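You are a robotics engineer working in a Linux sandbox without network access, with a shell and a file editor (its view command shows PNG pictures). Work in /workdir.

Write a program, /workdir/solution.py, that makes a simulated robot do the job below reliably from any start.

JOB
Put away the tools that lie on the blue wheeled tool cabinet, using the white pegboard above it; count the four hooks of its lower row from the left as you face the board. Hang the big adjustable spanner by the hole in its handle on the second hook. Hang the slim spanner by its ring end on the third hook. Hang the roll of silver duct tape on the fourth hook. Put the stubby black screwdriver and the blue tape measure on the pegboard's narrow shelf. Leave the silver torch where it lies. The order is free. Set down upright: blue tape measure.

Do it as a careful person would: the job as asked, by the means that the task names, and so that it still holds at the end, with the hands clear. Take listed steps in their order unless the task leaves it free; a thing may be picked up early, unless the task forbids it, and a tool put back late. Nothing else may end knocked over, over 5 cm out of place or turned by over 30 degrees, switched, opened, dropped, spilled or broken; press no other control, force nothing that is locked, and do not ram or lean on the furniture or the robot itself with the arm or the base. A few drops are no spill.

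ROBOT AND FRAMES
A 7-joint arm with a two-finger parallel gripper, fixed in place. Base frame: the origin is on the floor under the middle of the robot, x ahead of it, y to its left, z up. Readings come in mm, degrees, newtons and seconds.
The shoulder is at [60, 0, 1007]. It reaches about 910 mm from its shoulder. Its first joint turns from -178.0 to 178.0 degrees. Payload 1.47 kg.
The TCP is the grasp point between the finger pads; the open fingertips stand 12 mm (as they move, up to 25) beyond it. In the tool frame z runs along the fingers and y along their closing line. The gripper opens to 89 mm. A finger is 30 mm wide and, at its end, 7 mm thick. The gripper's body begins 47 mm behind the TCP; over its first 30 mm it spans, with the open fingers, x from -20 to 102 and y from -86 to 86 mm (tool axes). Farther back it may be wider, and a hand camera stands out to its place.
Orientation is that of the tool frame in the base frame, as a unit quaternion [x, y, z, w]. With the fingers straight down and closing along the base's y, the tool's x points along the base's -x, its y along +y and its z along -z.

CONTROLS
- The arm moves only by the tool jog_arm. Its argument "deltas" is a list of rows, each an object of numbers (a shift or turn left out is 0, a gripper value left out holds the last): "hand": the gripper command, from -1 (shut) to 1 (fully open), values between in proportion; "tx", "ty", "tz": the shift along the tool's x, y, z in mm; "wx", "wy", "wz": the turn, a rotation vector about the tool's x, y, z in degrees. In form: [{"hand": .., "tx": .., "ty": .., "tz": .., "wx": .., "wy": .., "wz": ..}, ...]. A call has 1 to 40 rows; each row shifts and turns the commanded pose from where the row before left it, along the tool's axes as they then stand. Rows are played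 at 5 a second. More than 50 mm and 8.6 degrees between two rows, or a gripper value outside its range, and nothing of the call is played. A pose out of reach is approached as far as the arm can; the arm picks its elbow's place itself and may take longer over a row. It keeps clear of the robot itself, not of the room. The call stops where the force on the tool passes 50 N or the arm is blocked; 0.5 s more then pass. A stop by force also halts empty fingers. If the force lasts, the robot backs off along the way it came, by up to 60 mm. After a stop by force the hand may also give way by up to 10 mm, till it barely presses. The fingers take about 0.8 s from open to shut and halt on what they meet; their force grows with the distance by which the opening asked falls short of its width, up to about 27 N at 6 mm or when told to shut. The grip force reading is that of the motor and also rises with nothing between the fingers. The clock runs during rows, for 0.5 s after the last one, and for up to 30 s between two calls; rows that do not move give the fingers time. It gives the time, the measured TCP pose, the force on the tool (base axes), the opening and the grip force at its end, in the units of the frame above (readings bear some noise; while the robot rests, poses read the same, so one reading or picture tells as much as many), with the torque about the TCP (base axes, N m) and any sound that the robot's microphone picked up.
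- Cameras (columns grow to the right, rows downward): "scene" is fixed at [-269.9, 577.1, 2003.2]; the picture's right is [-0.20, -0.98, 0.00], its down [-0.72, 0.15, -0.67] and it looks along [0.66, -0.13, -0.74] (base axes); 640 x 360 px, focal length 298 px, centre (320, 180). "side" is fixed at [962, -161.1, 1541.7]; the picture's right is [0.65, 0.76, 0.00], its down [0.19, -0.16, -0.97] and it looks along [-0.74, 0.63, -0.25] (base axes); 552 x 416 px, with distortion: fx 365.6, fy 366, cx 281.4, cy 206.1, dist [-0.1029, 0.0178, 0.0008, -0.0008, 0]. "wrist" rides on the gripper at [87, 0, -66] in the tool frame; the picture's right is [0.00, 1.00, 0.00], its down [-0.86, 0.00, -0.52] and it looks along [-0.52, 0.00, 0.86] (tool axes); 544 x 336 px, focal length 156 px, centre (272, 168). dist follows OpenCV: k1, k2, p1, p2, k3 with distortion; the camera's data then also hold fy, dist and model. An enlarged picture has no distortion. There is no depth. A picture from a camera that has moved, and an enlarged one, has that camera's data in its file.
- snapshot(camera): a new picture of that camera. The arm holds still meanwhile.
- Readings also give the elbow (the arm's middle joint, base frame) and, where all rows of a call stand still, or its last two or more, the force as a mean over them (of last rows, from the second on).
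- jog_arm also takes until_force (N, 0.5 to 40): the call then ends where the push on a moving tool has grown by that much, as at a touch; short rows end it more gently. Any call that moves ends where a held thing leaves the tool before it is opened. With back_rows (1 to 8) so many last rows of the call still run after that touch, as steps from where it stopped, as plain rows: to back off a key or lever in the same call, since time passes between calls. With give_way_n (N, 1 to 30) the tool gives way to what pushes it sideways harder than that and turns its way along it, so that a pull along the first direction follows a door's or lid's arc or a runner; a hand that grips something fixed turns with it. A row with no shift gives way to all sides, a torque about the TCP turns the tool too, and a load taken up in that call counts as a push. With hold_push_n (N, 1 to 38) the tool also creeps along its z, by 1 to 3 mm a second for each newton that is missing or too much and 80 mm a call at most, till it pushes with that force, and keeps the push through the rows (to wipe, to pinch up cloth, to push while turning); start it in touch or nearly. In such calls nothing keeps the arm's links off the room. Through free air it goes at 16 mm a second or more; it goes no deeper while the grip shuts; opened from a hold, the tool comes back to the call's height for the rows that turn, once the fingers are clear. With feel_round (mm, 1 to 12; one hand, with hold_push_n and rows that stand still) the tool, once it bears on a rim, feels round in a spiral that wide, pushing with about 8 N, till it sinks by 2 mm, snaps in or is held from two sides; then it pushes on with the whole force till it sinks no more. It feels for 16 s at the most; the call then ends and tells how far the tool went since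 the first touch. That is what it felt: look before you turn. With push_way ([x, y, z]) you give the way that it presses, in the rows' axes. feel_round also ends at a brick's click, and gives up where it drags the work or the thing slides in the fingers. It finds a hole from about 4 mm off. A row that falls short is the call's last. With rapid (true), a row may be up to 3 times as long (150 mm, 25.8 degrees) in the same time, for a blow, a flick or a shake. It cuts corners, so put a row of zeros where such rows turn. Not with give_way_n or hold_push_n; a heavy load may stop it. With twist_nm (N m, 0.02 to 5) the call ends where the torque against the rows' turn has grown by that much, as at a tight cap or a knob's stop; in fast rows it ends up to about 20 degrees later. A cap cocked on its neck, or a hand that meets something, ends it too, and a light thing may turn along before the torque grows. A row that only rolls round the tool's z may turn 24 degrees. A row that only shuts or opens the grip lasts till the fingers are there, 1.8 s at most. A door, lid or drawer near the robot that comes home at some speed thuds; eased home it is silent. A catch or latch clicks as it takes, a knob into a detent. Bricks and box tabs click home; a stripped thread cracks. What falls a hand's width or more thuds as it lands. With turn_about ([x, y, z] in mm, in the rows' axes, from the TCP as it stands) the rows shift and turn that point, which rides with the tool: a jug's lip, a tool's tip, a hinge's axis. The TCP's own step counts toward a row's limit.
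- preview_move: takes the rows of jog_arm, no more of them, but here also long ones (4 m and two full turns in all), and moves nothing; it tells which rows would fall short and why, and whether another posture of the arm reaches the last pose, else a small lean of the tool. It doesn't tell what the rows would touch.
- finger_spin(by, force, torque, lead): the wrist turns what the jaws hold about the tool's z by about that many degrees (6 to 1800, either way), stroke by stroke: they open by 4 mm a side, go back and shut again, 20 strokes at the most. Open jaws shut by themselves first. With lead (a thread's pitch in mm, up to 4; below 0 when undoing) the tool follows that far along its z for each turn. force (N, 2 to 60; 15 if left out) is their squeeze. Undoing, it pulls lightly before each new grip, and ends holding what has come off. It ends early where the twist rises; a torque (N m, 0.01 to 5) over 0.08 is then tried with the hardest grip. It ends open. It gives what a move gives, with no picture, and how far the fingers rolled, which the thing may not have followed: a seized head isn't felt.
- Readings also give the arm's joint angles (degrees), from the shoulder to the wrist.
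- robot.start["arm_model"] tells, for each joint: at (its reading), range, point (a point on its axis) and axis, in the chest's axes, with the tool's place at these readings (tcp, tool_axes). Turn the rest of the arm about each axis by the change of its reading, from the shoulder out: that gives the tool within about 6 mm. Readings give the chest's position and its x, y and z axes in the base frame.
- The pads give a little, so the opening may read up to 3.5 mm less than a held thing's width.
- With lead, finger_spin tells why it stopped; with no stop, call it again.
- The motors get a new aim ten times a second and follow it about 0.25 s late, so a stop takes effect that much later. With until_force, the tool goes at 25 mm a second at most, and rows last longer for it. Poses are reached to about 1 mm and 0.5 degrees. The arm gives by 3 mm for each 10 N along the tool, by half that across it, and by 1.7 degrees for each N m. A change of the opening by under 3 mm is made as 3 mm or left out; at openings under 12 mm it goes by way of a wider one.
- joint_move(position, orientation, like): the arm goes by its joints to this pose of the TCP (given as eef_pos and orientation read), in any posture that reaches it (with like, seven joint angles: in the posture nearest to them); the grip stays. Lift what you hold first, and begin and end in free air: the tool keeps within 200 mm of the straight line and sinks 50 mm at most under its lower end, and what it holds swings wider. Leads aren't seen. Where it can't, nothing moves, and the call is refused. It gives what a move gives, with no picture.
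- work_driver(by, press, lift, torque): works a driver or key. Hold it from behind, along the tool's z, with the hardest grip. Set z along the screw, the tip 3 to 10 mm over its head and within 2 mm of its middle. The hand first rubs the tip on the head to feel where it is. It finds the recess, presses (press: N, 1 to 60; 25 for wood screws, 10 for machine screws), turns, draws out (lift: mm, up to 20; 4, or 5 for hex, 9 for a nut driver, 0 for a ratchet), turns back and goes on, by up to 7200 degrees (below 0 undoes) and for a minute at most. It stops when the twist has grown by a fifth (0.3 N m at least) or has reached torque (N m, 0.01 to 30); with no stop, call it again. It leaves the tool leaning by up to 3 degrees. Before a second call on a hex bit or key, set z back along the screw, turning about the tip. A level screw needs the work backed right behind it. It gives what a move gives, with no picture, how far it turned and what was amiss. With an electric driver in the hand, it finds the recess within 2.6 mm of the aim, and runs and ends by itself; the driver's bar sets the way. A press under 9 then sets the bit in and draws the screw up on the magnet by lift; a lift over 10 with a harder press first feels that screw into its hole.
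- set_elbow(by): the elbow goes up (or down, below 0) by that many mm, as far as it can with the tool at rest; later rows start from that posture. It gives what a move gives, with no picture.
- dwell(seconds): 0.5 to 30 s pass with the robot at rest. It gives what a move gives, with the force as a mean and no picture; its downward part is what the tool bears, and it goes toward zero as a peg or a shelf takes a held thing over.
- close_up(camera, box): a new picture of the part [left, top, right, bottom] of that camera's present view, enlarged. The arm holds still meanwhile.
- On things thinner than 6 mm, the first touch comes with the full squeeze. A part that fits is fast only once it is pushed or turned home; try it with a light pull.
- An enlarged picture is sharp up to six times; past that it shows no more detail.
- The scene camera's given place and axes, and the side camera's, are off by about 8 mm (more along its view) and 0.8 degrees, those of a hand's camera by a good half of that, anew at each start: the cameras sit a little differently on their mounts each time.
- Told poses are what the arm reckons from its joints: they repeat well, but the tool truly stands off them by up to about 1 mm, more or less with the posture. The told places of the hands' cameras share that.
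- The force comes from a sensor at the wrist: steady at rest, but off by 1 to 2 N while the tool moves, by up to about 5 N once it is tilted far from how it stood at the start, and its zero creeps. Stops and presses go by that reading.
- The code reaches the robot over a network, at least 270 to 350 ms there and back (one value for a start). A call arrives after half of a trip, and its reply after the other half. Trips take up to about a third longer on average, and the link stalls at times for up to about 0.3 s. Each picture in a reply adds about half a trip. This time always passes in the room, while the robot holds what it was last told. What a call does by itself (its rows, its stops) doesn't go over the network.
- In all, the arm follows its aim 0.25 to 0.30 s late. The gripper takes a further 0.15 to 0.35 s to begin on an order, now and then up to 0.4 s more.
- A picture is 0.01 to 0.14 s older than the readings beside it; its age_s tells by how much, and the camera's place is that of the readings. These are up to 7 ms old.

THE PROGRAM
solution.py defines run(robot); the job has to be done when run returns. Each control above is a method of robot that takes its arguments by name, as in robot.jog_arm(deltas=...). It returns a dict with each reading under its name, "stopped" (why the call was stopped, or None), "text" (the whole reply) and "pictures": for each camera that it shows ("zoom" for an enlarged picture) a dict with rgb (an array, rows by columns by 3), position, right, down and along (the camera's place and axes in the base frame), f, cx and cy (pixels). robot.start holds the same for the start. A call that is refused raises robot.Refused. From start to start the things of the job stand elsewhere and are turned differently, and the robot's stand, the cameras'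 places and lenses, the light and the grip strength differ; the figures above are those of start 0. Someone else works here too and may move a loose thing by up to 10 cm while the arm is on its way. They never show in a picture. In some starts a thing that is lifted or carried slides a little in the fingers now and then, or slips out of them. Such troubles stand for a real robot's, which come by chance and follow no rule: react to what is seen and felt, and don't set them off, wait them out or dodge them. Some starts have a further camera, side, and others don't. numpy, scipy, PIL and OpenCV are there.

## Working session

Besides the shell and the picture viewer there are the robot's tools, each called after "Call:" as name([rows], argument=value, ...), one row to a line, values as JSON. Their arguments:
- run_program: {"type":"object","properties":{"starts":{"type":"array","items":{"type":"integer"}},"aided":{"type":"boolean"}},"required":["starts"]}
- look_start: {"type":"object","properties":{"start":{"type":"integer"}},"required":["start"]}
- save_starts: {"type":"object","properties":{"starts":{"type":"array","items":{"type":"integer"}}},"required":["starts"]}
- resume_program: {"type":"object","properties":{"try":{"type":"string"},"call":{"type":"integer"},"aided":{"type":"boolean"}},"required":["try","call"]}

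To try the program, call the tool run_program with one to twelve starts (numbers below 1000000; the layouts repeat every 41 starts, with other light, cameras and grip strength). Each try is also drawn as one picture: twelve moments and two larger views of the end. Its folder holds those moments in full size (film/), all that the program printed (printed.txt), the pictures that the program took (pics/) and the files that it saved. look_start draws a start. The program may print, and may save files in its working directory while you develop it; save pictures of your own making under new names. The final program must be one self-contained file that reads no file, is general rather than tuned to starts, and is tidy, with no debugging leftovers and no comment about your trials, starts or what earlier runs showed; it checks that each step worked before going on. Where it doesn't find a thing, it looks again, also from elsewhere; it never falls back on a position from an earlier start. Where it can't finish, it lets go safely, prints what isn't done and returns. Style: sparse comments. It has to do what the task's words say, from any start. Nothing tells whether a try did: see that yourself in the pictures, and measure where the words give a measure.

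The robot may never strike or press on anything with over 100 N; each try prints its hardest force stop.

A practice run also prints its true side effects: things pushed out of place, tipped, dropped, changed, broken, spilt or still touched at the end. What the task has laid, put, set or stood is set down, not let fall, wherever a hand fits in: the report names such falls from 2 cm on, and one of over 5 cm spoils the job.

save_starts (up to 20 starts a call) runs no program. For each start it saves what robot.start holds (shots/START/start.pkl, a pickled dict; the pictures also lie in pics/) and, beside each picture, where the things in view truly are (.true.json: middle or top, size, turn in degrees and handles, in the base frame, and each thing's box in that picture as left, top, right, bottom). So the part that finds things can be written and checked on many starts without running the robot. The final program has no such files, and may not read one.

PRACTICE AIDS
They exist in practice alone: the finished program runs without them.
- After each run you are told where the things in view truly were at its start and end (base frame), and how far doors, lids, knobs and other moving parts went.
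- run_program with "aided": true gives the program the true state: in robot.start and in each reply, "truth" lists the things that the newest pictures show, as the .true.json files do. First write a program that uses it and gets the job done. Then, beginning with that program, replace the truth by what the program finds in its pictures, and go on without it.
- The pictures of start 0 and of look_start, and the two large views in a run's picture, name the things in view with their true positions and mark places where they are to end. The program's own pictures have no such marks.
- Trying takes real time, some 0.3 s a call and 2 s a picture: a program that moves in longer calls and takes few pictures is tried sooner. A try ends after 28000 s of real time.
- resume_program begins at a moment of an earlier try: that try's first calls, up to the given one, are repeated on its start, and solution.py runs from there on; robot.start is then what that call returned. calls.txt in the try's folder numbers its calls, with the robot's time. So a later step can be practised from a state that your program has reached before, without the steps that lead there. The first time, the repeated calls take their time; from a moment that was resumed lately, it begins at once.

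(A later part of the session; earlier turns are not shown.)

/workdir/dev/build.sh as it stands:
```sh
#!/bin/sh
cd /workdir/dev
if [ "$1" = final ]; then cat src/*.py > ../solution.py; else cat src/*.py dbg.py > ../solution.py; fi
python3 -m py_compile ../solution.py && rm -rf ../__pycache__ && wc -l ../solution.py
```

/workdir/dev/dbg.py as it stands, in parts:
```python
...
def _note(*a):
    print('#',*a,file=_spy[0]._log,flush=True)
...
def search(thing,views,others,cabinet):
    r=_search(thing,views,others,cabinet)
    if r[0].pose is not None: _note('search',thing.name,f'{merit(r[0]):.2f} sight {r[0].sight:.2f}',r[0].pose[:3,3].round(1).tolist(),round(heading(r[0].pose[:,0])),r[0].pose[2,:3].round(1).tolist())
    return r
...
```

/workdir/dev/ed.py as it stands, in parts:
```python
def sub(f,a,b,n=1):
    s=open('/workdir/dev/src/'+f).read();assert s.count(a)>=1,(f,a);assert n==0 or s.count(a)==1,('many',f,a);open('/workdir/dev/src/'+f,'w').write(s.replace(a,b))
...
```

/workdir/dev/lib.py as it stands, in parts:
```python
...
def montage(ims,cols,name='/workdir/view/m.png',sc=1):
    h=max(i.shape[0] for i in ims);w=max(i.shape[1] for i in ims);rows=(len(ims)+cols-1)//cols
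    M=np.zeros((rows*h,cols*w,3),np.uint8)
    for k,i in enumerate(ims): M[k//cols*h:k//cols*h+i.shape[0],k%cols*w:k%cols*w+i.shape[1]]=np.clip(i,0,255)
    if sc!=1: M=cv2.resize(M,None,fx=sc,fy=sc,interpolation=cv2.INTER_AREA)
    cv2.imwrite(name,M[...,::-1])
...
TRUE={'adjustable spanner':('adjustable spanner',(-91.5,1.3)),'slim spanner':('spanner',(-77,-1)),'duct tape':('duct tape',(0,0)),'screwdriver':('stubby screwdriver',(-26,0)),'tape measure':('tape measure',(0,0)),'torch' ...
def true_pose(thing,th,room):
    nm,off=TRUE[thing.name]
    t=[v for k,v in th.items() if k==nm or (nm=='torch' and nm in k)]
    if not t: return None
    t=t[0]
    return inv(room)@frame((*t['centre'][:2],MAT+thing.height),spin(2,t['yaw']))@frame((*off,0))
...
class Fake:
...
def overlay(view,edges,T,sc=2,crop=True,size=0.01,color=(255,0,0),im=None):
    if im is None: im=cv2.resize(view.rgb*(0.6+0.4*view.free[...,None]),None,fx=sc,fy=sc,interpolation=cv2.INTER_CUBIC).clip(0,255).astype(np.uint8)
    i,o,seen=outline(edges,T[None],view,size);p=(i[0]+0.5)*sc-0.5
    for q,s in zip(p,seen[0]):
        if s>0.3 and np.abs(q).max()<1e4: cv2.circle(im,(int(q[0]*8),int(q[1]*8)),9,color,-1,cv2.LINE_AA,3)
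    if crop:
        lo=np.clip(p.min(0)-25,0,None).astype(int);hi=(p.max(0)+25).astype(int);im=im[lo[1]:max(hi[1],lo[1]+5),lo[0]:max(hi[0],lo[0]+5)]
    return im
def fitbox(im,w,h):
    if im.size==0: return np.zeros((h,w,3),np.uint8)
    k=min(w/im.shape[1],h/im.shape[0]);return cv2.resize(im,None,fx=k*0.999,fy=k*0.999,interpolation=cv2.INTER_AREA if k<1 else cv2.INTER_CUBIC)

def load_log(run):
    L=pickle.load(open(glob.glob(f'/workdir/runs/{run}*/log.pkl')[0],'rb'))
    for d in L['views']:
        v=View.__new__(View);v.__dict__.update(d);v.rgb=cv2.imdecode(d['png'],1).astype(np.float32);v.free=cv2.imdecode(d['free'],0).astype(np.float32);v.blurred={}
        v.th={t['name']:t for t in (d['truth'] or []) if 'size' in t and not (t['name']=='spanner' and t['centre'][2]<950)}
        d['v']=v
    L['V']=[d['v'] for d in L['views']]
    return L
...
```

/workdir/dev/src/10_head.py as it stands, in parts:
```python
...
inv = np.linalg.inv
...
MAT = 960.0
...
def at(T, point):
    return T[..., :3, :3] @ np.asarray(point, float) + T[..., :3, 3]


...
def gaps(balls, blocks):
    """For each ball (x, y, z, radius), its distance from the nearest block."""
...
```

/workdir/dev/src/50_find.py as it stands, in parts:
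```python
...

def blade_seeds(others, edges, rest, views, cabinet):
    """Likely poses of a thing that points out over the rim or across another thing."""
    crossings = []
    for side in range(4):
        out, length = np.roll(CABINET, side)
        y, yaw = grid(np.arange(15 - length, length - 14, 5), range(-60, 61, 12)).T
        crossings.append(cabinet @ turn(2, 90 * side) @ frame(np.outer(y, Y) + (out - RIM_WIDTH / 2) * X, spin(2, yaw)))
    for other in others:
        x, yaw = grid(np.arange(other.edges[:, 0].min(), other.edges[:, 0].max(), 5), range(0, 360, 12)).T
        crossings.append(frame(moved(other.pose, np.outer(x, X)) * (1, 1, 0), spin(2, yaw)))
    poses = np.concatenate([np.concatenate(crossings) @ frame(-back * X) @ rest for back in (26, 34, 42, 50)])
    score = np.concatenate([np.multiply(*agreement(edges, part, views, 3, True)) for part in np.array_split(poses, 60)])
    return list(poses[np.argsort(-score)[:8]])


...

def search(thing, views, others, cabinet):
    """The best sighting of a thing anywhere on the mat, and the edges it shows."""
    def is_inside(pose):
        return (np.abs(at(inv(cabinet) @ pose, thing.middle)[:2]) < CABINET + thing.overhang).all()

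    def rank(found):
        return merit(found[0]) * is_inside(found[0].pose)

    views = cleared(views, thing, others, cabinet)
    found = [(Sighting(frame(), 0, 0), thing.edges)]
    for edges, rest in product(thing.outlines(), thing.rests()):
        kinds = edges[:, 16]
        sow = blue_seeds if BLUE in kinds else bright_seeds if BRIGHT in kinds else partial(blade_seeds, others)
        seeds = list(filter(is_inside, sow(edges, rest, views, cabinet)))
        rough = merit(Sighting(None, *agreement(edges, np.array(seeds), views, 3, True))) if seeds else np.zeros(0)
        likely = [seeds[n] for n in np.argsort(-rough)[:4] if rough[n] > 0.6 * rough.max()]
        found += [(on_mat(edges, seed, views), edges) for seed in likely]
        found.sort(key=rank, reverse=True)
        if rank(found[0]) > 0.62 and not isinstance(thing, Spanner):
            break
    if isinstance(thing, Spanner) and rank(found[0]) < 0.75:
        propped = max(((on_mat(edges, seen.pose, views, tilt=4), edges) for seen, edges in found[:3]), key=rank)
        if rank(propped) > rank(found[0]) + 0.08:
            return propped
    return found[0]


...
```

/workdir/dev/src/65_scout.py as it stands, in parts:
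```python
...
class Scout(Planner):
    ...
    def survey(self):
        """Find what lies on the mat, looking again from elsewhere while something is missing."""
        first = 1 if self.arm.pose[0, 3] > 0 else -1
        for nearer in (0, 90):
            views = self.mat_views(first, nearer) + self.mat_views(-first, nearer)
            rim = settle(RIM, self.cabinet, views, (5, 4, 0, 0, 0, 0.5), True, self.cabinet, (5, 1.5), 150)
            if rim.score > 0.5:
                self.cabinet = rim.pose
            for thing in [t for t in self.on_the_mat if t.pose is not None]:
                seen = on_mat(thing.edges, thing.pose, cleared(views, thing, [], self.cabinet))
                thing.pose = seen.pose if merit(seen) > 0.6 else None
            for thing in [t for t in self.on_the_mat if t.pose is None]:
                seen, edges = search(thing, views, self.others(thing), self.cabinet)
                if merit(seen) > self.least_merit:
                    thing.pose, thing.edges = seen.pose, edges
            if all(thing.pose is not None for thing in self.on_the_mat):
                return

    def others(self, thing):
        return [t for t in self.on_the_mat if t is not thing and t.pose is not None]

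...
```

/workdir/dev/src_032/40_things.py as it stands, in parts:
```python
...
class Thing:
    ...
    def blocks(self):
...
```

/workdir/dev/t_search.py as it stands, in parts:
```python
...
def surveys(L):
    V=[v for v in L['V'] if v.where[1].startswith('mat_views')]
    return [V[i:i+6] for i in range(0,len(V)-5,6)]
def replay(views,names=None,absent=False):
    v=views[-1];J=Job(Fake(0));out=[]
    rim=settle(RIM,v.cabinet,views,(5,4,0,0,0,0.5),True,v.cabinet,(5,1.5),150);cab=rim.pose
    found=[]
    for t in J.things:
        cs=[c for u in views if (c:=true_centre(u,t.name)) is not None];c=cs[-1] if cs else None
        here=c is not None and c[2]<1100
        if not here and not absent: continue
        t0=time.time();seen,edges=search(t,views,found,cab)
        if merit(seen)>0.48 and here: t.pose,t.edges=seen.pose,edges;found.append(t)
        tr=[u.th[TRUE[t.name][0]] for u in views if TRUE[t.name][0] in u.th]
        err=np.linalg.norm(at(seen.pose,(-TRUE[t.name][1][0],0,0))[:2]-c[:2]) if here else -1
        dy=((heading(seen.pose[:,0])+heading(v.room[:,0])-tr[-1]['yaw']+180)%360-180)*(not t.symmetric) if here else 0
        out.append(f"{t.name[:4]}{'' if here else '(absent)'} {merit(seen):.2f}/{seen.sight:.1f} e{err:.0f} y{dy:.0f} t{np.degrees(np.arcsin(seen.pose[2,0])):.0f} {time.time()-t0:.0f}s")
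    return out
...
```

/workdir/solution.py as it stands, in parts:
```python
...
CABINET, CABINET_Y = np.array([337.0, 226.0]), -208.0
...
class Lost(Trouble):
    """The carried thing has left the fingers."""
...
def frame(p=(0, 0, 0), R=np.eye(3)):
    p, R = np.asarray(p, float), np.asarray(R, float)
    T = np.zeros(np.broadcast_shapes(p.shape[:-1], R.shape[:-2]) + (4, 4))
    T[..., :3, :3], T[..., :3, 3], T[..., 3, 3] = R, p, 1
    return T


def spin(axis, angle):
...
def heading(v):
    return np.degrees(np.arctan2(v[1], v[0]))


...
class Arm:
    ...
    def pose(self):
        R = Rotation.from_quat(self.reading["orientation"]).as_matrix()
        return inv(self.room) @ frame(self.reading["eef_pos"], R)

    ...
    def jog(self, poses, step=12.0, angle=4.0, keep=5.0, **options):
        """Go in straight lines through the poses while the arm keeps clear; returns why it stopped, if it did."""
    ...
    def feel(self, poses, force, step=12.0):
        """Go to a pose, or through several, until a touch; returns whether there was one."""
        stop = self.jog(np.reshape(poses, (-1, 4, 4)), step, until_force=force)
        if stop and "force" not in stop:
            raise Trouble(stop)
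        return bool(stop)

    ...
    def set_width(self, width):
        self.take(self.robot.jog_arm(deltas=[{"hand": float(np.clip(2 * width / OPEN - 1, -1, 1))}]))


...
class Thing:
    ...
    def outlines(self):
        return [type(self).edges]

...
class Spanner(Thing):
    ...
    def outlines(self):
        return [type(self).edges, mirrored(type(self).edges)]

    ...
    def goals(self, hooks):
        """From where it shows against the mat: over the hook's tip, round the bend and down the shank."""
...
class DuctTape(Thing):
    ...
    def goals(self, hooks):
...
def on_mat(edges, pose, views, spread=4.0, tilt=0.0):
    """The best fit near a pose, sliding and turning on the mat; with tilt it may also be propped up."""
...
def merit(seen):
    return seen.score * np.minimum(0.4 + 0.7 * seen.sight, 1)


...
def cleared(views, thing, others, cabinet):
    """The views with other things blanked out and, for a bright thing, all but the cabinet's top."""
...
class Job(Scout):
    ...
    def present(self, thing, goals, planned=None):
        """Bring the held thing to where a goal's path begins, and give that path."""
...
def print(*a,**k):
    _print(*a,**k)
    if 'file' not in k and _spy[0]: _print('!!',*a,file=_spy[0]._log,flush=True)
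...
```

Call:
resume_program(try="032_start40", call=59, aided=true)

```text
start 40: the program ran to its end; ended at 292 s after 49 calls; force stops 0; side effects: none; picture: runs/035_start40/film.png
truly, at the start (base frame, mm): stubby screwdriver middle [448.0, -134.0, 976.0], turned -119.0 degrees; pegboard shelf top [727.0, 100.0, 1228.0], turned -90.0 degrees; tape measure middle [744.0, 199.0, 993.0], turned -143.0 degrees; adjustable spanner middle [522.0, 30.0, 968.0], turned -180.0 degrees; bottom second pegboard hook top [726.0, 214.0, 1423.0], turned -90.0 degrees; spanner middle [466.0, 181.0, 964.0], turned -151.0 degrees; bottom third pegboard hook top [726.0, -14.0, 1423.0], turned -90.0 degrees; duct tape middle [620.0, 340.0, 984.0], turned 107.0 degrees; bottom right pegboard hook top [719.0, -268.0, 1423.0], turned -90.0 degrees; top tool cabinet drawer middle [454.0, 100.0, 872.0], slid to 15.5 (shut 0.0, open 375.0)
truly, at the end (base frame, mm): stubby screwdriver middle [475.0, 173.0, 976.0], turned 111.0 degrees; pegboard shelf top [727.0, 100.0, 1228.0], turned -90.0 degrees; tape measure middle [729.0, 98.0, 1261.0], turned -131.0 degrees; adjustable spanner middle [522.0, 30.0, 968.0], turned -180.0 degrees; bottom second pegboard hook top [726.0, 214.0, 1423.0], turned -90.0 degrees; spanner middle [466.0, 182.0, 964.0], turned -150.0 degrees; bottom third pegboard hook top [726.0, -14.0, 1423.0], turned -90.0 degrees; duct tape middle [620.0, 340.0, 984.0], turned 107.0 degrees; bottom right pegboard hook top [719.0, -268.0, 1423.0], turned -90.0 degrees; wire brush middle [751.0, -91.0, 1497.0], turned 0.0 degrees; masking tape middle [752.0, 87.0, 1589.0], turned 79.0 degrees; torch middle [692.0, -170.0, 982.0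], turned 0.0 degrees; masking tape middle [753.0, 468.0, 1385.0], turned 80.0 degrees
truly, parts that move: top tool cabinet drawer slides from 0 (shut) to 375 (open) mm: 15.5 at the start, 15.5 to 15.5 on the way, 15.5 at the end; second tool cabinet drawer slides from 0 (shut) to 375 (open) mm: 0 at the start, 0 to 0 on the way, 0 at the end; third tool cabinet drawer slides from 0 (shut) to 375 (open) mm: 0 at the start, 0 to 0 on the way, 0 at the end
Not done: screwdriver, duct tape, adjustable spanner, slim spanner
```

```bash
cd /workdir/dev; cp final_032.py ../solution.py; grep -E "search|move|!!" ../runs/035_start40/spy.txt | cut -c1-200; python3 - <<'EOF'
exec(open('/workdir/dev/t_search.py').read().split("if __name__")[0])
L=load_log('035_start40');S=surveys(L)
print([s[0].id for s in S])
views=S[0];v=L['V'][-1]
J=Job(Fake(40));t=J.things[-1]
for o in J.things[:-1]: o.pose=S[-1][0].things[o.name][0]
others=[o for o in J.things[:-1] if o.pose is not None]
th={}
for u in views: th.update(u.th)
T=true_pose(t,th,views[0].room);print(T[:3,3],heading(T[:,0]))
ims=[]
for e in t.outlines():
  for vs in (views,cleared(views,t,others,v.cabinet)):
    s=on_mat(e,T,vs);print(s.score,s.sight,merit(s),s.pose[:3,3],heading(s.pose[:,0]))
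    s=on_mat(e,T,vs,tilt=3);print('  tilt',s.score,s.sight,merit(s),s.pose[:3,3],heading(s.pose[:,0]),s.pose[2,:3])
for u in cleared(views,t,others,v.cabinet):
    ims.append(fitbox(overlay(u,t.edges,s.pose,4),420,320))
montage(ims,3)
EOF
```

```text
# search adjustable spanner 0.89 sight 0.99 [70.8, -161.8, 964.5] -90 [0.0, 0.0, 1.0]
# search slim spanner 0.86 sight 0.99 [-120.6, -245.4, 964.0] -60 [0.0, 0.0, 1.0]
# search duct tape 0.82 sight 0.99 [-240.7, -157.3, 984.0] -147 [0.0, 0.0, 1.0]
# search torch 0.73 sight 0.93 [268.2, -83.4, 982.0] 89 [0.0, 0.0, 1.0]
# search tape measure 0.69 sight 0.99 [-99.5, -34.2, 993.5] -53 [0.0, 0.0, 1.0]
# search screwdriver 0.35 sight 0.99 [176.4, -3.0, 976.5] 154 [0.0, 0.0, 1.0]
# search screwdriver 0.41 sight 0.88 [-83.1, 1.3, 976.5] 23 [0.0, 0.0, 1.0]
# move tape measure 151 home grip z [-0.87, 0.0, -0.5] w 30 60 goal [0.0, -47.0, 1262.0] 1s
!! Not done: screwdriver, duct tape, adjustable spanner, slim spanner
[6, 12]
[ -48.53 -293.02  976.5 ] -158.96797939904462
0.6203693972683687 0.987012987012987 0.6203693972683687 [ -49.87 -292.55  976.5 ] -155.77403296931945
  tilt 0.6305754724959625 0.987012987012987 0.6305754724959625 [ -49.82 -292.51  975.41] -155.92420672390426 [-0.01 -0.    1.  ]
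0.6320155926382472 0.5714285714285714 0.5056124741105978 [ -49.91 -292.67  976.5 ] -155.64350152519336
  tilt 0.6384642627973445 0.5714285714285714 0.5107714102378756 [ -49.89 -292.56  975.81] -155.7444702864129 [-0.02 -0.01  1.  ]
0.6688642256904233 0.987012987012987 0.6688642256904233 [ -49.75 -292.54  976.5 ] -155.67374879307874
  tilt 0.6817828378883969 0.987012987012987 0.6817828378883969 [ -49.83 -292.58  975.51] -155.88876666303483 [-0.01 -0.01  1.  ]
0.633313803131637 0.5714285714285714 0.5066510425053096 [ -49.93 -292.66  976.5 ] -155.6049315957572
  tilt 0.6397256575715388 0.5714285714285714 0.511780526057231 [ -49.88 -292.58  975.78] -155.86823912456072 [-0.02 -0.02  1.  ]
```

View /workdir/view/m.png

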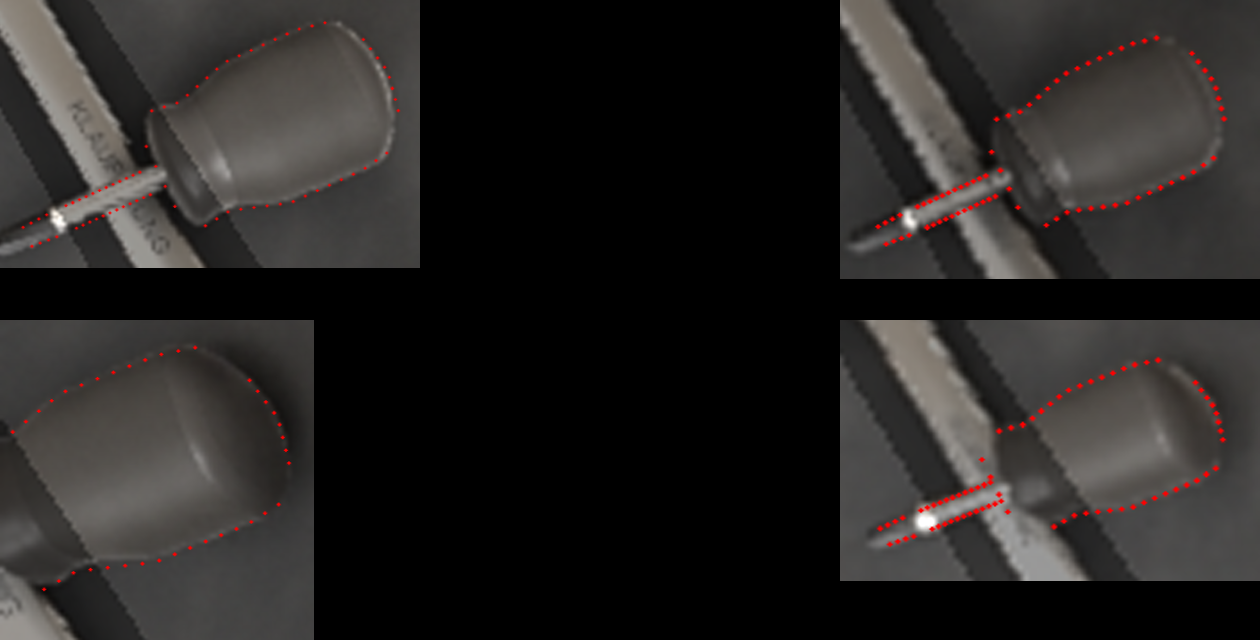

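```bash
cd /workdir/dev; python3 - <<'EOF'
from ed import *
sub('50_find.py','def blade_seeds(others, edges','def blade_seeds(under, edges')
sub('50_find.py','''    for other in others:
        x, yaw = grid''','''    for other in under:
        x, yaw = grid''')
sub('50_find.py','partial(blade_seeds, others)','partial(blade_seeds, under)')
sub('50_find.py','def search(thing, views, others, cabinet):','def search(thing, views, under, cabinet):')
sub('50_find.py','''    views = cleared(views, thing, others, cabinet)
    found =''','''    found =''')
sub('50_find.py','''"""The best sighting of a thing anywhere on the mat, and the edges it shows."""''','''"""The best sighting of a thing on the mat or on the things under it, and the edges it shows."""''')
sub('50_find.py','if isinstance(thing, Spanner) and rank(found[0]) < 0.75:','if (under or isinstance(thing, Spanner)) and rank(found[0]) < 0.75:')
sub('65_scout.py','''                seen, edges = search(thing, views, self.others(thing), self.cabinet)
                if merit(seen) > self.least_merit:
                    thing.pose, thing.edges = seen.pose, edges
''','''                self.seek(thing, views)
''')
sub('65_scout.py','''    def others(self, thing):''','''    def seek(self, thing, views):
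        """Search the bare mat for a thing, and then the tops of the spanners."""
        others = self.others(thing)
        flat = [t for t in others if isinstance(t, Spanner) and not isinstance(thing, Spanner)]
        for under in ([], flat) if flat else ([],):
            shown = cleared(views, thing, [t for t in others if t not in under], self.cabinet)
            seen, edges = search(thing, shown, under, self.cabinet)
            if merit(seen) > self.least_merit:
                thing.pose, thing.edges = seen.pose, edges
                return

    def others(self, thing):''')
s=open('t_search.py').read()
s=s.replace('search(t,views,found,cab)','search(t,cleared(views,t,found,cab),[],cab)')
open('t_search.py','w').write(s)
s=open('dbg.py').read()
s=s.replace("_note('search',thing.name,","_note('search',thing.name,'on top' if others else '',")
open('dbg.py','w').write(s)
EOF
cat > t_top.py <<'EOF'
# usage: t_top.py RUN... ; replays the on-top search in each logged survey for the three things, present or absent
exec(open('/workdir/dev/t_search.py').read().split("if __name__")[0])
from multiprocessing import Pool
cv2.setNumThreads(1)
def one(run):
    L=load_log(run+'/../'+run);out=[];S=surveys(L)
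    for views in S[:int(os.environ.get('N',99))] if not os.environ.get('LAST') else S[-1:]:
        nxt=[u for u in L['V'] if u.id>views[-1].id and not u.where[1].startswith('mat_views')]
        v=nxt[0] if nxt else views[-1]
        J=Job(Fake(0))
        for o in J.things: o.pose,o.placed=v.things[o.name]
        th={}
        for u in views: th.update(u.th)
        for t in (J.things[2],J.things[4],J.things[5]):
            others=J.others(t);flat=[o for o in others if isinstance(o,Spanner)]
            if not flat: continue
            tr=th.get(TRUE[t.name][0]);c=None if tr is None else at(inv(views[0].room),tr['centre'])
            here=c is not None and c[2]<1100
            near=here and gaps(np.array([[*c[:2],MAT,0]]),[b for o in flat for b in o.blocks()])[0]<(58 if t.symmetric else 40)
            if here and not near: continue
            if not here and not os.environ.get('ABS'): continue
            line=f'{run} {views[0].id} {t.name[:4]} '+(f'z{c[2]-MAT:.0f}' if here else 'absent')
            for under in ([],flat):
                t0=time.time();seen,e=search(t,cleared(views,t,[o for o in others if o not in under],v.cabinet),under,v.cabinet)
                err=np.linalg.norm(at(seen.pose,(-TRUE[t.name][1][0],0,0))-c) if here else -1
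                line+=f' | {merit(seen):.2f}/{seen.sight:.1f} e{err:.0f} up{seen.pose[2,:3].round(2)} {time.time()-t0:.0f}s'
            print(line,flush=True)
if __name__=='__main__':
    with Pool(int(os.environ.get('P',4))) as p: p.map(one,sys.argv[1:],1)
EOF
nproc; python3 t_top.py 035_start40
```

```text
2
035_start40 6 scre z16 | 0.33/1.0 e316 up[0. 0. 1.] 5s | 0.67/1.0 e1 up[0. 0. 1.] 7s
035_start40 12 scre z16 | 0.41/0.9 e314 up[0. 0. 1.] 4s | 0.65/1.0 e1 up[0. 0. 1.] 8s
```

```bash
cd /workdir/dev; cat > inject_heap.py <<'EOF'

_heaped=set();_deliver=Job.deliver;_r2=np.random.default_rng(int(time.time()))
def _d(self,thing,planned):
    flat=[t for t in self.things if isinstance(t,Spanner) and t.pose is not None and not t.placed and t is not thing]
    if thing.name in _heaped or not flat or isinstance(thing,Spanner): return _deliver(self,thing,planned)
    _heaped.add(thing.name);goals=[]
    reach={'screwdriver':35,'tape measure':30,'duct tape':55}[thing.name]
    o=flat[_r2.integers(len(flat))]
    for k in range(400):
        if k%100==0: spot=at(o.pose,(_r2.uniform(0,160),_r2.uniform(-reach,reach),0))*(1,1,0)
        R=spin(2,_r2.uniform(0,360))@spin(0,_r2.uniform(-50,50)*isinstance(thing,TapeMeasure))
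        T=frame(spot+(0,0,MAT+thing.height+(32 if isinstance(thing,TapeMeasure) else 24)),R)@frame(-thing.middle*(1,1,0))
        if (np.abs(at(inv(self.cabinet),spot)[:2])<CABINET-reach-25).all(): goals.append(([frame((0,0,70))@T,T],k//100*300+_r2.random()*30))
    keep=[(t,t.pose) for t in flat]
    for t in flat: t.pose=None
    try:
        path=self.present(thing,goals) if goals else None
    except Regrip: path=None
    finally:
        for t,p in keep: t.pose=p
    if not path: return _deliver(self,thing,planned)
    self.arm.feel(path[-1]@self.hold,5);self.arm.load=None
    self.arm.set_width(self.arm.width+24);self.arm.jog([frame((0,0,70))@self.arm.pose],until_force=15)
    raise Lost('INJECTED drop on '+o.name)
Job.deliver=_d
_choose2=Job.choose
class _Done(BaseException): pass
def _c(self):
    if all(t.placed for t in self.tools if not isinstance(t,Spanner)): raise _Done()
    return _choose2(self)
Job.choose=_c
_run3=run
def run(robot):
    try: _run3(robot)
    except _Done: print('three things done')
EOF
./build.sh; cat inject_heap.py >> ../solution.py; python3 -m py_compile ../solution.py; rm -rf ../__pycache__
cd ../runs; (cd ../dev; ABS=1 LAST=1 P=1 nohup python3 t_top.py $(cd ../runs; ls -d 029_* 030_* 028_*) > /tmp/abs.txt 2>&1 &)
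```

```text
1983 ../solution.py
```

Call:
run_program(starts=[41,44,47,50,53,56,59,62], aided=true)

```text
start 41: the program ran to its end; ended at 696 s after 243 calls; force stops 0; side effects: none; picture: runs/036_start41/film.png
truly, at the start (base frame, mm): stubby screwdriver middle [371.0, 304.0, 976.0], turned -66.0 degrees; pegboard shelf top [443.0, 655.0, 1228.0], turned -45.0 degrees; tape measure middle [446.0, 604.0, 993.0], turned -128.0 degrees; adjustable spanner middle [313.0, 465.0, 968.0], turned -135.0 degrees; bottom second pegboard hook top [362.0, 735.0, 1423.0], turned -45.0 degrees; spanner middle [227.0, 557.0, 964.0], turned 91.0 degrees; bottom third pegboard hook top [523.0, 574.0, 1423.0], turned -45.0 degrees; duct tape middle [73.0, 610.0, 984.0], turned 47.0 degrees; bottom right pegboard hook top [698.0, 389.0, 1423.0], turned -45.0 degrees
truly, at the end (base frame, mm): stubby screwdriver middle [443.0, 661.0, 1244.0], turned 82.0 degrees; pegboard shelf top [443.0, 655.0, 1228.0], turned -45.0 degrees; tape measure middle [590.0, 512.0, 1261.0], turned -135.0 degrees; adjustable spanner middle [313.0, 465.0, 968.0], turned -135.0 degrees; bottom second pegboard hook top [362.0, 735.0, 1423.0], turned -45.0 degrees; spanner middle [227.0, 556.0, 964.0], turned 91.0 degrees; bottom third pegboard hook top [523.0, 574.0, 1423.0], turned -45.0 degrees; duct tape middle [698.0, 390.0, 1387.0], turned -48.0 degrees; bottom right pegboard hook top [698.0, 389.0, 1423.0], turned -45.0 degrees; wire brush middle [595.0, 538.0, 1497.0], turned 45.0 degrees; torch middle [574.0, 444.0, 982.0], turned 45.0 degrees
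truly, parts that move: top tool cabinet drawer slides from 0 (shut) to 375 (open) mm: 0 at the start, 0 to 0 on the way, 0 at the end; second tool cabinet drawer slides from 0 (shut) to 375 (open) mm: 0 at the start, 0 to 0 on the way, 0 at the end; third tool cabinet drawer slides from 0 (shut) to 375 (open) mm: 0 at the start, 0 to 0 on the way, 0 at the end; fourth tool cabinet drawer slides from 0 (shut) to 375 (open) mm: 0 at the start, 0 to 0 on the way, 0 at the end
screwdriver: INJECTED drop on adjustable spanner
screwdriver: it slipped out of the fingers
tape measure: INJECTED drop on slim spanner
tape measure: it slipped out of the fingers
duct tape: the hand met something on its way down
duct tape: INJECTED drop on adjustable spanner
duct tape: it is not where it was seen
three things done

start 44: the program ran to its end; ended at 678 s after 232 calls; force stops 0; side effects: none; picture: runs/036_start44/film.png
truly, at the start (base frame, mm): stubby screwdriver middle [126.0, -465.0, 976.0], turned 140.0 degrees; pegboard shelf top [479.0, -549.0, 1228.0], turned -135.0 degrees; tape measure middle [439.0, -612.0, 993.0], turned 29.0 degrees; adjustable spanner middle [266.0, -387.0, 968.0], turned -36.0 degrees; bottom second pegboard hook top [559.0, -468.0, 1423.0], turned -135.0 degrees; spanner middle [355.0, -304.0, 964.0], turned 159.0 degrees; bottom third pegboard hook top [397.0, -629.0, 1423.0], turned -135.0 degrees; duct tape middle [657.0, -341.0, 984.0], turned -141.0 degrees; bottom right pegboard hook top [213.0, -804.0, 1423.0], turned -135.0 degrees
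truly, at the end (base frame, mm): stubby screwdriver middle [629.0, -405.0, 1244.0], turned 4.0 degrees; pegboard shelf top [479.0, -549.0, 1228.0], turned -135.0 degrees; tape measure middle [479.0, -551.0, 1261.0], turned -94.0 degrees; adjustable spanner middle [266.0, -387.0, 968.0], turned -36.0 degrees; bottom second pegboard hook top [559.0, -468.0, 1423.0], turned -135.0 degrees; spanner middle [354.0, -307.0, 964.0], turned 160.0 degrees; bottom third pegboard hook top [397.0, -629.0, 1423.0], turned -135.0 degrees; duct tape middle [209.0, -802.0, 1387.0], turned 36.0 degrees; bottom right pegboard hook top [213.0, -804.0, 1423.0], turned -135.0 degrees; wire brush middle [361.0, -701.0, 1497.0], turned -45.0 degrees; torch middle [263.0, -716.0, 982.0], turned -45.0 degrees; masking tape middle [487.0, -576.0, 1589.0], turned 34.0 degrees
truly, parts that move: top tool cabinet drawer slides from 0 (shut) to 375 (open) mm: 0 at the start, 0 to 0 on the way, 0 at the end; second tool cabinet drawer slides from 0 (shut) to 375 (open) mm: 0 at the start, 0 to 0 on the way, 0 at the end; third tool cabinet drawer slides from 0 (shut) to 375 (open) mm: 0 at the start, 0 to 0 on the way, 0 at the end; fourth tool cabinet drawer slides from 0 (shut) to 375 (open) mm: 0 at the start, 0 to 0 on the way, 0 at the end
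screwdriver: INJECTED drop on adjustable spanner
tape measure: INJECTED drop on slim spanner
duct tape: INJECTED drop on slim spanner
duct tape: it is not where it was seen
duct tape: it is not where it was seen
three things done

start 47: the program ran to its end; ended at 478 s after 181 calls; force stops 0; side effects: none; picture: runs/036_start47/film.png
truly, at the start (base frame, mm): stubby screwdriver middle [672.0, -81.0, 976.0], turned 78.0 degrees; pegboard shelf top [827.0, 50.0, 1228.0], turned -90.0 degrees; tape measure middle [716.0, 244.0, 993.0], turned 93.0 degrees; adjustable spanner middle [600.0, 23.0, 968.0], turned 180.0 degrees; bottom second pegboard hook top [826.0, 164.0, 1423.0], turned -90.0 degrees; spanner middle [551.0, 143.0, 964.0], turned 17.0 degrees; bottom third pegboard hook top [826.0, -64.0, 1423.0], turned -90.0 degrees; duct tape middle [515.0, 285.0, 984.0], turned 172.0 degrees; bottom right pegboard hook top [819.0, -318.0, 1423.0], turned -90.0 degrees; top tool cabinet drawer middle [569.0, 50.0, 872.0], slid to 0.0 (shut 0.0, open 375.0)
truly, at the end (base frame, mm): stubby screwdriver middle [829.0, 62.0, 1244.0], turned 50.0 degrees; pegboard shelf top [827.0, 50.0, 1228.0], turned -90.0 degrees; tape measure middle [830.0, 255.0, 1261.0], turned 30.0 degrees; adjustable spanner middle [600.0, 24.0, 968.0], turned -180.0 degrees; bottom second pegboard hook top [826.0, 164.0, 1423.0], turned -90.0 degrees; spanner middle [551.0, 143.0, 964.0], turned 17.0 degrees; bottom third pegboard hook top [826.0, -64.0, 1423.0], turned -90.0 degrees; duct tape middle [816.0, -319.0, 1387.0], turned 81.0 degrees; bottom right pegboard hook top [819.0, -318.0, 1423.0], turned -90.0 degrees; wire brush middle [851.0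, -140.0, 1497.0], turned 0.0 degrees; torch middle [770.0, -177.0, 982.0], turned 0.0 degrees; masking tape middle [852.0, 37.0, 1589.0], turned 79.0 degrees
truly, parts that move: top tool cabinet drawer slides from 0 (shut) to 375 (open) mm: 0 at the start, 0 to 0 on the way, 0 at the end; second tool cabinet drawer slides from 0 (shut) to 375 (open) mm: 0 at the start, 0 to 0 on the way, 0 at the end; third tool cabinet drawer slides from 0 (shut) to 375 (open) mm: 0 at the start, 0 to 0 on the way, 0 at the end; fourth tool cabinet drawer slides from 0 (shut) to 375 (open) mm: 0 at the start, 0 to 0 on the way, 0 at the end
screwdriver: INJECTED drop on adjustable spanner
tape measure: INJECTED drop on adjustable spanner
tape measure: it slipped out of the fingers
duct tape: INJECTED drop on slim spanner
three things done

start 50: the program ran to its end; ended at 1016 s after 391 calls; force stops 0; side effects: none; picture: runs/036_start50/film.png
truly, at the start (base frame, mm): stubby screwdriver middle [415.0, -98.0, 976.0], turned -168.0 degrees; pegboard shelf top [727.0, 150.0, 1228.0], turned -90.0 degrees; tape measure middle [693.0, 269.0, 993.0], turned -163.0 degrees; adjustable spanner middle [500.0, 112.0, 968.0], turned -180.0 degrees; bottom second pegboard hook top [726.0, 264.0, 1423.0], turned -90.0 degrees; spanner middle [480.0, 232.0, 964.0], turned 180.0 degrees; bottom third pegboard hook top [726.0, 36.0, 1423.0], turned -90.0 degrees; duct tape middle [663.0, 416.0, 984.0], turned 60.0 degrees; bottom right pegboard hook top [719.0, -218.0, 1423.0], turned -90.0 degrees; top tool cabinet drawer middle [454.0, 150.0, 872.0], slid to 15.3 (shut 0.0, open 375.0); torch middle [670.0, -88.0, 982.0], turned 0.0 degrees; wire brush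 middle [751.0, -41.0, 1497.0], turned 0.0 degrees
truly, at the end (base frame, mm): stubby screwdriver middle [731.0, 155.0, 1244.0], turned 37.0 degrees; pegboard shelf top [727.0, 150.0, 1228.0], turned -90.0 degrees; tape measure middle [728.0, 353.0, 1261.0], turned -140.0 degrees; adjustable spanner middle [500.0, 112.0, 968.0], turned 180.0 degrees; bottom second pegboard hook top [726.0, 264.0, 1423.0], turned -90.0 degrees; spanner middle [480.0, 231.0, 964.0], turned -179.0 degrees; bottom third pegboard hook top [726.0, 36.0, 1423.0], turned -90.0 degrees; duct tape middle [720.0, -219.0, 1387.0], turned 87.0 degrees; bottom right pegboard hook top [719.0, -218.0, 1423.0], turned -90.0 degrees; wire brush middle [751.0, -41.0, 1497.0], turned 0.0 degrees; torch middle [670.0, -88.0, 982.0], turned 0.0 degrees
truly, parts that move: top tool cabinet drawer slides from 0 (shut) to 375 (open) mm: 15.3 at the start, 15.3 to 15.3 on the way, 15.3 at the end; second tool cabinet drawer slides from 0 (shut) to 375 (open) mm: 0 at the start, 0 to 0 on the way, 0 at the end; third tool cabinet drawer slides from 0 (shut) to 375 (open) mm: 0 at the start, 0 to 0 on the way, 0 at the end; fourth tool cabinet drawer slides from 0 (shut) to 375 (open) mm: 0 at the start, 0 to 0 on the way, 0 at the end
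screwdriver: INJECTED drop on slim spanner
tape measure: INJECTED drop on adjustable spanner
tape measure: it slipped out of the fingers
tape measure: it slipped out of the fingers
duct tape: INJECTED drop on adjustable spanner
duct tape: it is not where it was seen
duct tape: it is not where it was seen
duct tape: it is not between the fingers
duct tape: it is not where it was seen
duct tape: it is not where it was seen
duct tape: it is not where it was seen
duct tape: it is not where it was seen
duct tape: it is not where it was seen
duct tape: it is not where it was seen
duct tape: it is not where it was seen
duct tape: it is not where it was seen
duct tape: it is not where it was seen
duct tape: it cannot go there as it is held
three things done

start 53: the program ran to its end; ended at 446 s after 170 calls; force stops 0; side effects: none; picture: runs/036_start53/film.png
truly, at the start (base frame, mm): stubby screwdriver middle [532.0, -176.0, 976.0], turned -3.0 degrees; pegboard shelf top [827.0, 50.0, 1228.0], turned -90.0 degrees; tape measure middle [754.0, 11.0, 993.0], turned -132.0 degrees; adjustable spanner middle [600.0, -2.0, 968.0], turned 180.0 degrees; bottom second pegboard hook top [826.0, 164.0, 1423.0], turned -90.0 degrees; spanner middle [580.0, 118.0, 964.0], turned 180.0 degrees; bottom third pegboard hook top [826.0, -64.0, 1423.0], turned -90.0 degrees; duct tape middle [568.0, 265.0, 984.0], turned 30.0 degrees; bottom right pegboard hook top [819.0, -318.0, 1423.0], turned -90.0 degrees; top tool cabinet drawer middle [569.0, 50.0, 872.0], slid to 0.0 (shut 0.0, open 375.0)
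truly, at the end (base frame, mm): stubby screwdriver middle [832.0, 57.0, 1244.0], turned 39.0 degrees; pegboard shelf top [827.0, 50.0, 1228.0], turned -90.0 degrees; tape measure middle [829.0, 254.0, 1261.0], turned -150.0 degrees; adjustable spanner middle [600.0, -3.0, 968.0], turned 180.0 degrees; bottom second pegboard hook top [826.0, 164.0, 1423.0], turned -90.0 degrees; spanner middle [579.0, 118.0, 964.0], turned 180.0 degrees; bottom third pegboard hook top [826.0, -64.0, 1423.0], turned -90.0 degrees; duct tape middle [819.0, -319.0, 1387.0], turned -87.0 degrees; bottom right pegboard hook top [819.0, -318.0, 1423.0], turned -90.0 degrees; wire brush middle [851.0, -140.0, 1497.0], turned 0.0 degrees; torch middle [770.0, -202.0, 982.0], turned 0.0 degrees; masking tape middle [852.0, 37.0, 1589.0], turned 79.0 degrees
truly, parts that move: top tool cabinet drawer slides from 0 (shut) to 375 (open) mm: 0 at the start, 0 to 0 on the way, 0 at the end; second tool cabinet drawer slides from 0 (shut) to 375 (open) mm: 0 at the start, 0 to 0 on the way, 0 at the end
screwdriver: INJECTED drop on slim spanner
tape measure: INJECTED drop on adjustable spanner
duct tape: INJECTED drop on adjustable spanner
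duct tape: it is not where it was seen
three things done

start 56: the program ran to its end; ended at 433 s after 162 calls; force stops 0; side effects: none; picture: runs/036_start56/film.png
truly, at the start (base frame, mm): stubby screwdriver middle [449.0, -82.0, 976.0], turned -160.0 degrees; pegboard shelf top [777.0, 150.0, 1228.0], turned -90.0 degrees; tape measure middle [747.0, 282.0, 993.0], turned 73.0 degrees; adjustable spanner middle [550.0, 114.0, 968.0], turned 180.0 degrees; bottom second pegboard hook top [776.0, 264.0, 1423.0], turned -90.0 degrees; spanner middle [549.0, 244.0, 964.0], turned -175.0 degrees; bottom third pegboard hook top [776.0, 36.0, 1423.0], turned -90.0 degrees; duct tape middle [588.0, 387.0, 984.0], turned -87.0 degrees; bottom right pegboard hook top [769.0, -218.0, 1423.0], turned -90.0 degrees; top tool cabinet drawer middle [519.0, 150.0, 872.0], slid to 0.0 (shut 0.0, open 375.0)
truly, at the end (base frame, mm): stubby screwdriver middle [781.0, 191.0, 1244.0], turned 38.0 degrees; pegboard shelf top [777.0, 150.0, 1228.0], turned -90.0 degrees; tape measure middle [780.0, 116.0, 1261.0], turned 40.0 degrees; adjustable spanner middle [550.0, 114.0, 968.0], turned -180.0 degrees; bottom second pegboard hook top [776.0, 264.0, 1423.0], turned -90.0 degrees; spanner middle [549.0, 243.0, 964.0], turned -175.0 degrees; bottom third pegboard hook top [776.0, 36.0, 1423.0], turned -90.0 degrees; duct tape middle [768.0, -219.0, 1388.0], turned -95.0 degrees; bottom right pegboard hook top [769.0, -218.0, 1423.0], turned -90.0 degrees; wire brush middle [801.0, -40.0, 1497.0], turned 0.0 degrees; torch middle [720.0, -86.0, 982.0], turned 0.0 degrees; masking tape middle [802.0, 137.0, 1589.0], turned 79.0 degrees
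truly, parts that move: top tool cabinet drawer slides from 0 (shut) to 375 (open) mm: 0 at the start, 0 to 0 on the way, 0 at the end; second tool cabinet drawer slides from 0 (shut) to 375 (open) mm: 0 at the start, 0 to 0 on the way, 0 at the end; third tool cabinet drawer slides from 0 (shut) to 375 (open) mm: 0 at the start, 0 to 0 on the way, 0 at the end; fourth tool cabinet drawer slides from 0 (shut) to 375 (open) mm: 0 at the start, 0 to 0 on the way, 0 at the end
screwdriver: INJECTED drop on slim spanner
tape measure: INJECTED drop on adjustable spanner
duct tape: INJECTED drop on adjustable spanner
three things done

start 59: the program ran to its end; ended at 650 s after 239 calls; force stops 0; side effects: none; picture: runs/036_start59/film.png
truly, at the start (base frame, mm): stubby screwdriver middle [373.0, -375.0, 976.0], turned 85.0 degrees; pegboard shelf top [691.0, -337.0, 1228.0], turned -135.0 degrees; tape measure middle [608.0, -216.0, 993.0], turned -133.0 degrees; adjustable spanner middle [499.0, -245.0, 968.0], turned 135.0 degrees; bottom second pegboard hook top [771.0, -256.0, 1423.0], turned -135.0 degrees; spanner middle [544.0, -106.0, 964.0], turned 105.0 degrees; bottom third pegboard hook top [609.0, -417.0, 1423.0], turned -135.0 degrees; duct tape middle [844.0, -177.0, 984.0], turned 154.0 degrees; bottom right pegboard hook top [425.0, -592.0, 1423.0], turned -135.0 degrees; top tool cabinet drawer middle [509.0, -155.0, 872.0], slid to 0.0 (shut 0.0, open 375.0)
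truly, at the end (base frame, mm): stubby screwdriver middle [694.0, -343.0, 1244.0], turned -11.0 degrees; pegboard shelf top [691.0, -337.0, 1228.0], turned -135.0 degrees; tape measure middle [544.0, -482.0, 1261.0], turned 135.0 degrees; adjustable spanner middle [746.0, -229.0, 1330.0], turned 135.0 degrees; bottom second pegboard hook top [771.0, -256.0, 1423.0], turned -135.0 degrees; spanner middle [603.0, -412.0, 1341.0], turned 145.0 degrees; bottom third pegboard hook top [609.0, -417.0, 1423.0], turned -135.0 degrees; duct tape middle [424.0, -592.0, 1387.0], turned 48.0 degrees; bottom right pegboard hook top [425.0, -592.0, 1423.0], turned -135.0 degrees; wire brush middle [573.0, -489.0, 1497.0], turned -45.0 degrees; torch middle [478.0, -506.0, 982.0], turned -45.0 degrees; masking tape middle [699.0, -364.0, 1589.0], turned 34.0 degrees
truly, parts that move: top tool cabinet drawer slides from 0 (shut) to 375 (open) mm: 0 at the start, 0 to 0 on the way, 0 at the end; second tool cabinet drawer slides from 0 (shut) to 375 (open) mm: 0 at the start, 0 to 0 on the way, 0 at the end; third tool cabinet drawer slides from 0 (shut) to 375 (open) mm: 0 at the start, 0 to 0 on the way, 0 at the end; fourth tool cabinet drawer slides from 0 (shut) to 375 (open) mm: 0 at the start, 0 to 0 on the way, 0 at the end
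screwdriver: INJECTED drop on slim spanner
tape measure: INJECTED drop on adjustable spanner
duct tape: the hand met something on its way down
three things done

start 62: the program ran to its end; ended at 418 s after 151 calls; force stops 0; side effects: none; picture: runs/036_start62/film.png
truly, at the start (base frame, mm): stubby screwdriver middle [261.0, -327.0, 976.0], turned 166.0 degrees; pegboard shelf top [691.0, -337.0, 1228.0], turned -135.0 degrees; tape measure middle [780.0, -205.0, 993.0], turned 157.0 degrees; adjustable spanner middle [489.0, -206.0, 968.0], turned -81.0 degrees; bottom second pegboard hook top [771.0, -256.0, 1423.0], turned -135.0 degrees; spanner middle [580.0, -98.0, 964.0], turned 135.0 degrees; bottom third pegboard hook top [609.0, -417.0, 1423.0], turned -135.0 degrees; duct tape middle [679.0, 59.0, 984.0], turned 142.0 degrees; bottom right pegboard hook top [425.0, -592.0, 1423.0], turned -135.0 degrees; top tool cabinet drawer middle [509.0, -155.0, 872.0], slid to 0.0 (shut 0.0, open 375.0)
truly, at the end (base frame, mm): stubby screwdriver middle [685.0, -339.0, 1244.0], turned -169.0 degrees; pegboard shelf top [691.0, -337.0, 1228.0], turned -135.0 degrees; tape measure middle [831.0, -194.0, 1261.0], turned 176.0 degrees; adjustable spanner middle [489.0, -206.0, 968.0], turned -81.0 degrees; bottom second pegboard hook top [771.0, -256.0, 1423.0], turned -135.0 degrees; spanner middle [579.0, -100.0, 964.0], turned 135.0 degrees; bottom third pegboard hook top [609.0, -417.0, 1423.0], turned -135.0 degrees; duct tape middle [424.0, -591.0, 1387.0], turned -146.0 degrees; bottom right pegboard hook top [425.0, -592.0, 1423.0], turned -135.0 degrees; wire brush middle [573.0, -489.0, 1497.0], turned -45.0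 degrees; torch middle [489.0, -459.0, 982.0], turned -45.0 degrees; masking tape middle [699.0, -364.0, 1589.0], turned 34.0 degrees
truly, parts that move: top tool cabinet drawer slides from 0 (shut) to 375 (open) mm: 0 at the start, 0 to 0 on the way, 0 at the end; second tool cabinet drawer slides from 0 (shut) to 375 (open) mm: 0 at the start, 0 to 0 on the way, 0 at the end; third tool cabinet drawer slides from 0 (shut) to 375 (open) mm: 0 at the start, 0 to 0 on the way, 0 at the end; fourth tool cabinet drawer slides from 0 (shut) to 375 (open) mm: 0 at the start, 0 to 0 on the way, 0 at the end
screwdriver: INJECTED drop on slim spanner
tape measure: INJECTED drop on slim spanner
duct tape: INJECTED drop on slim spanner
three things done
```

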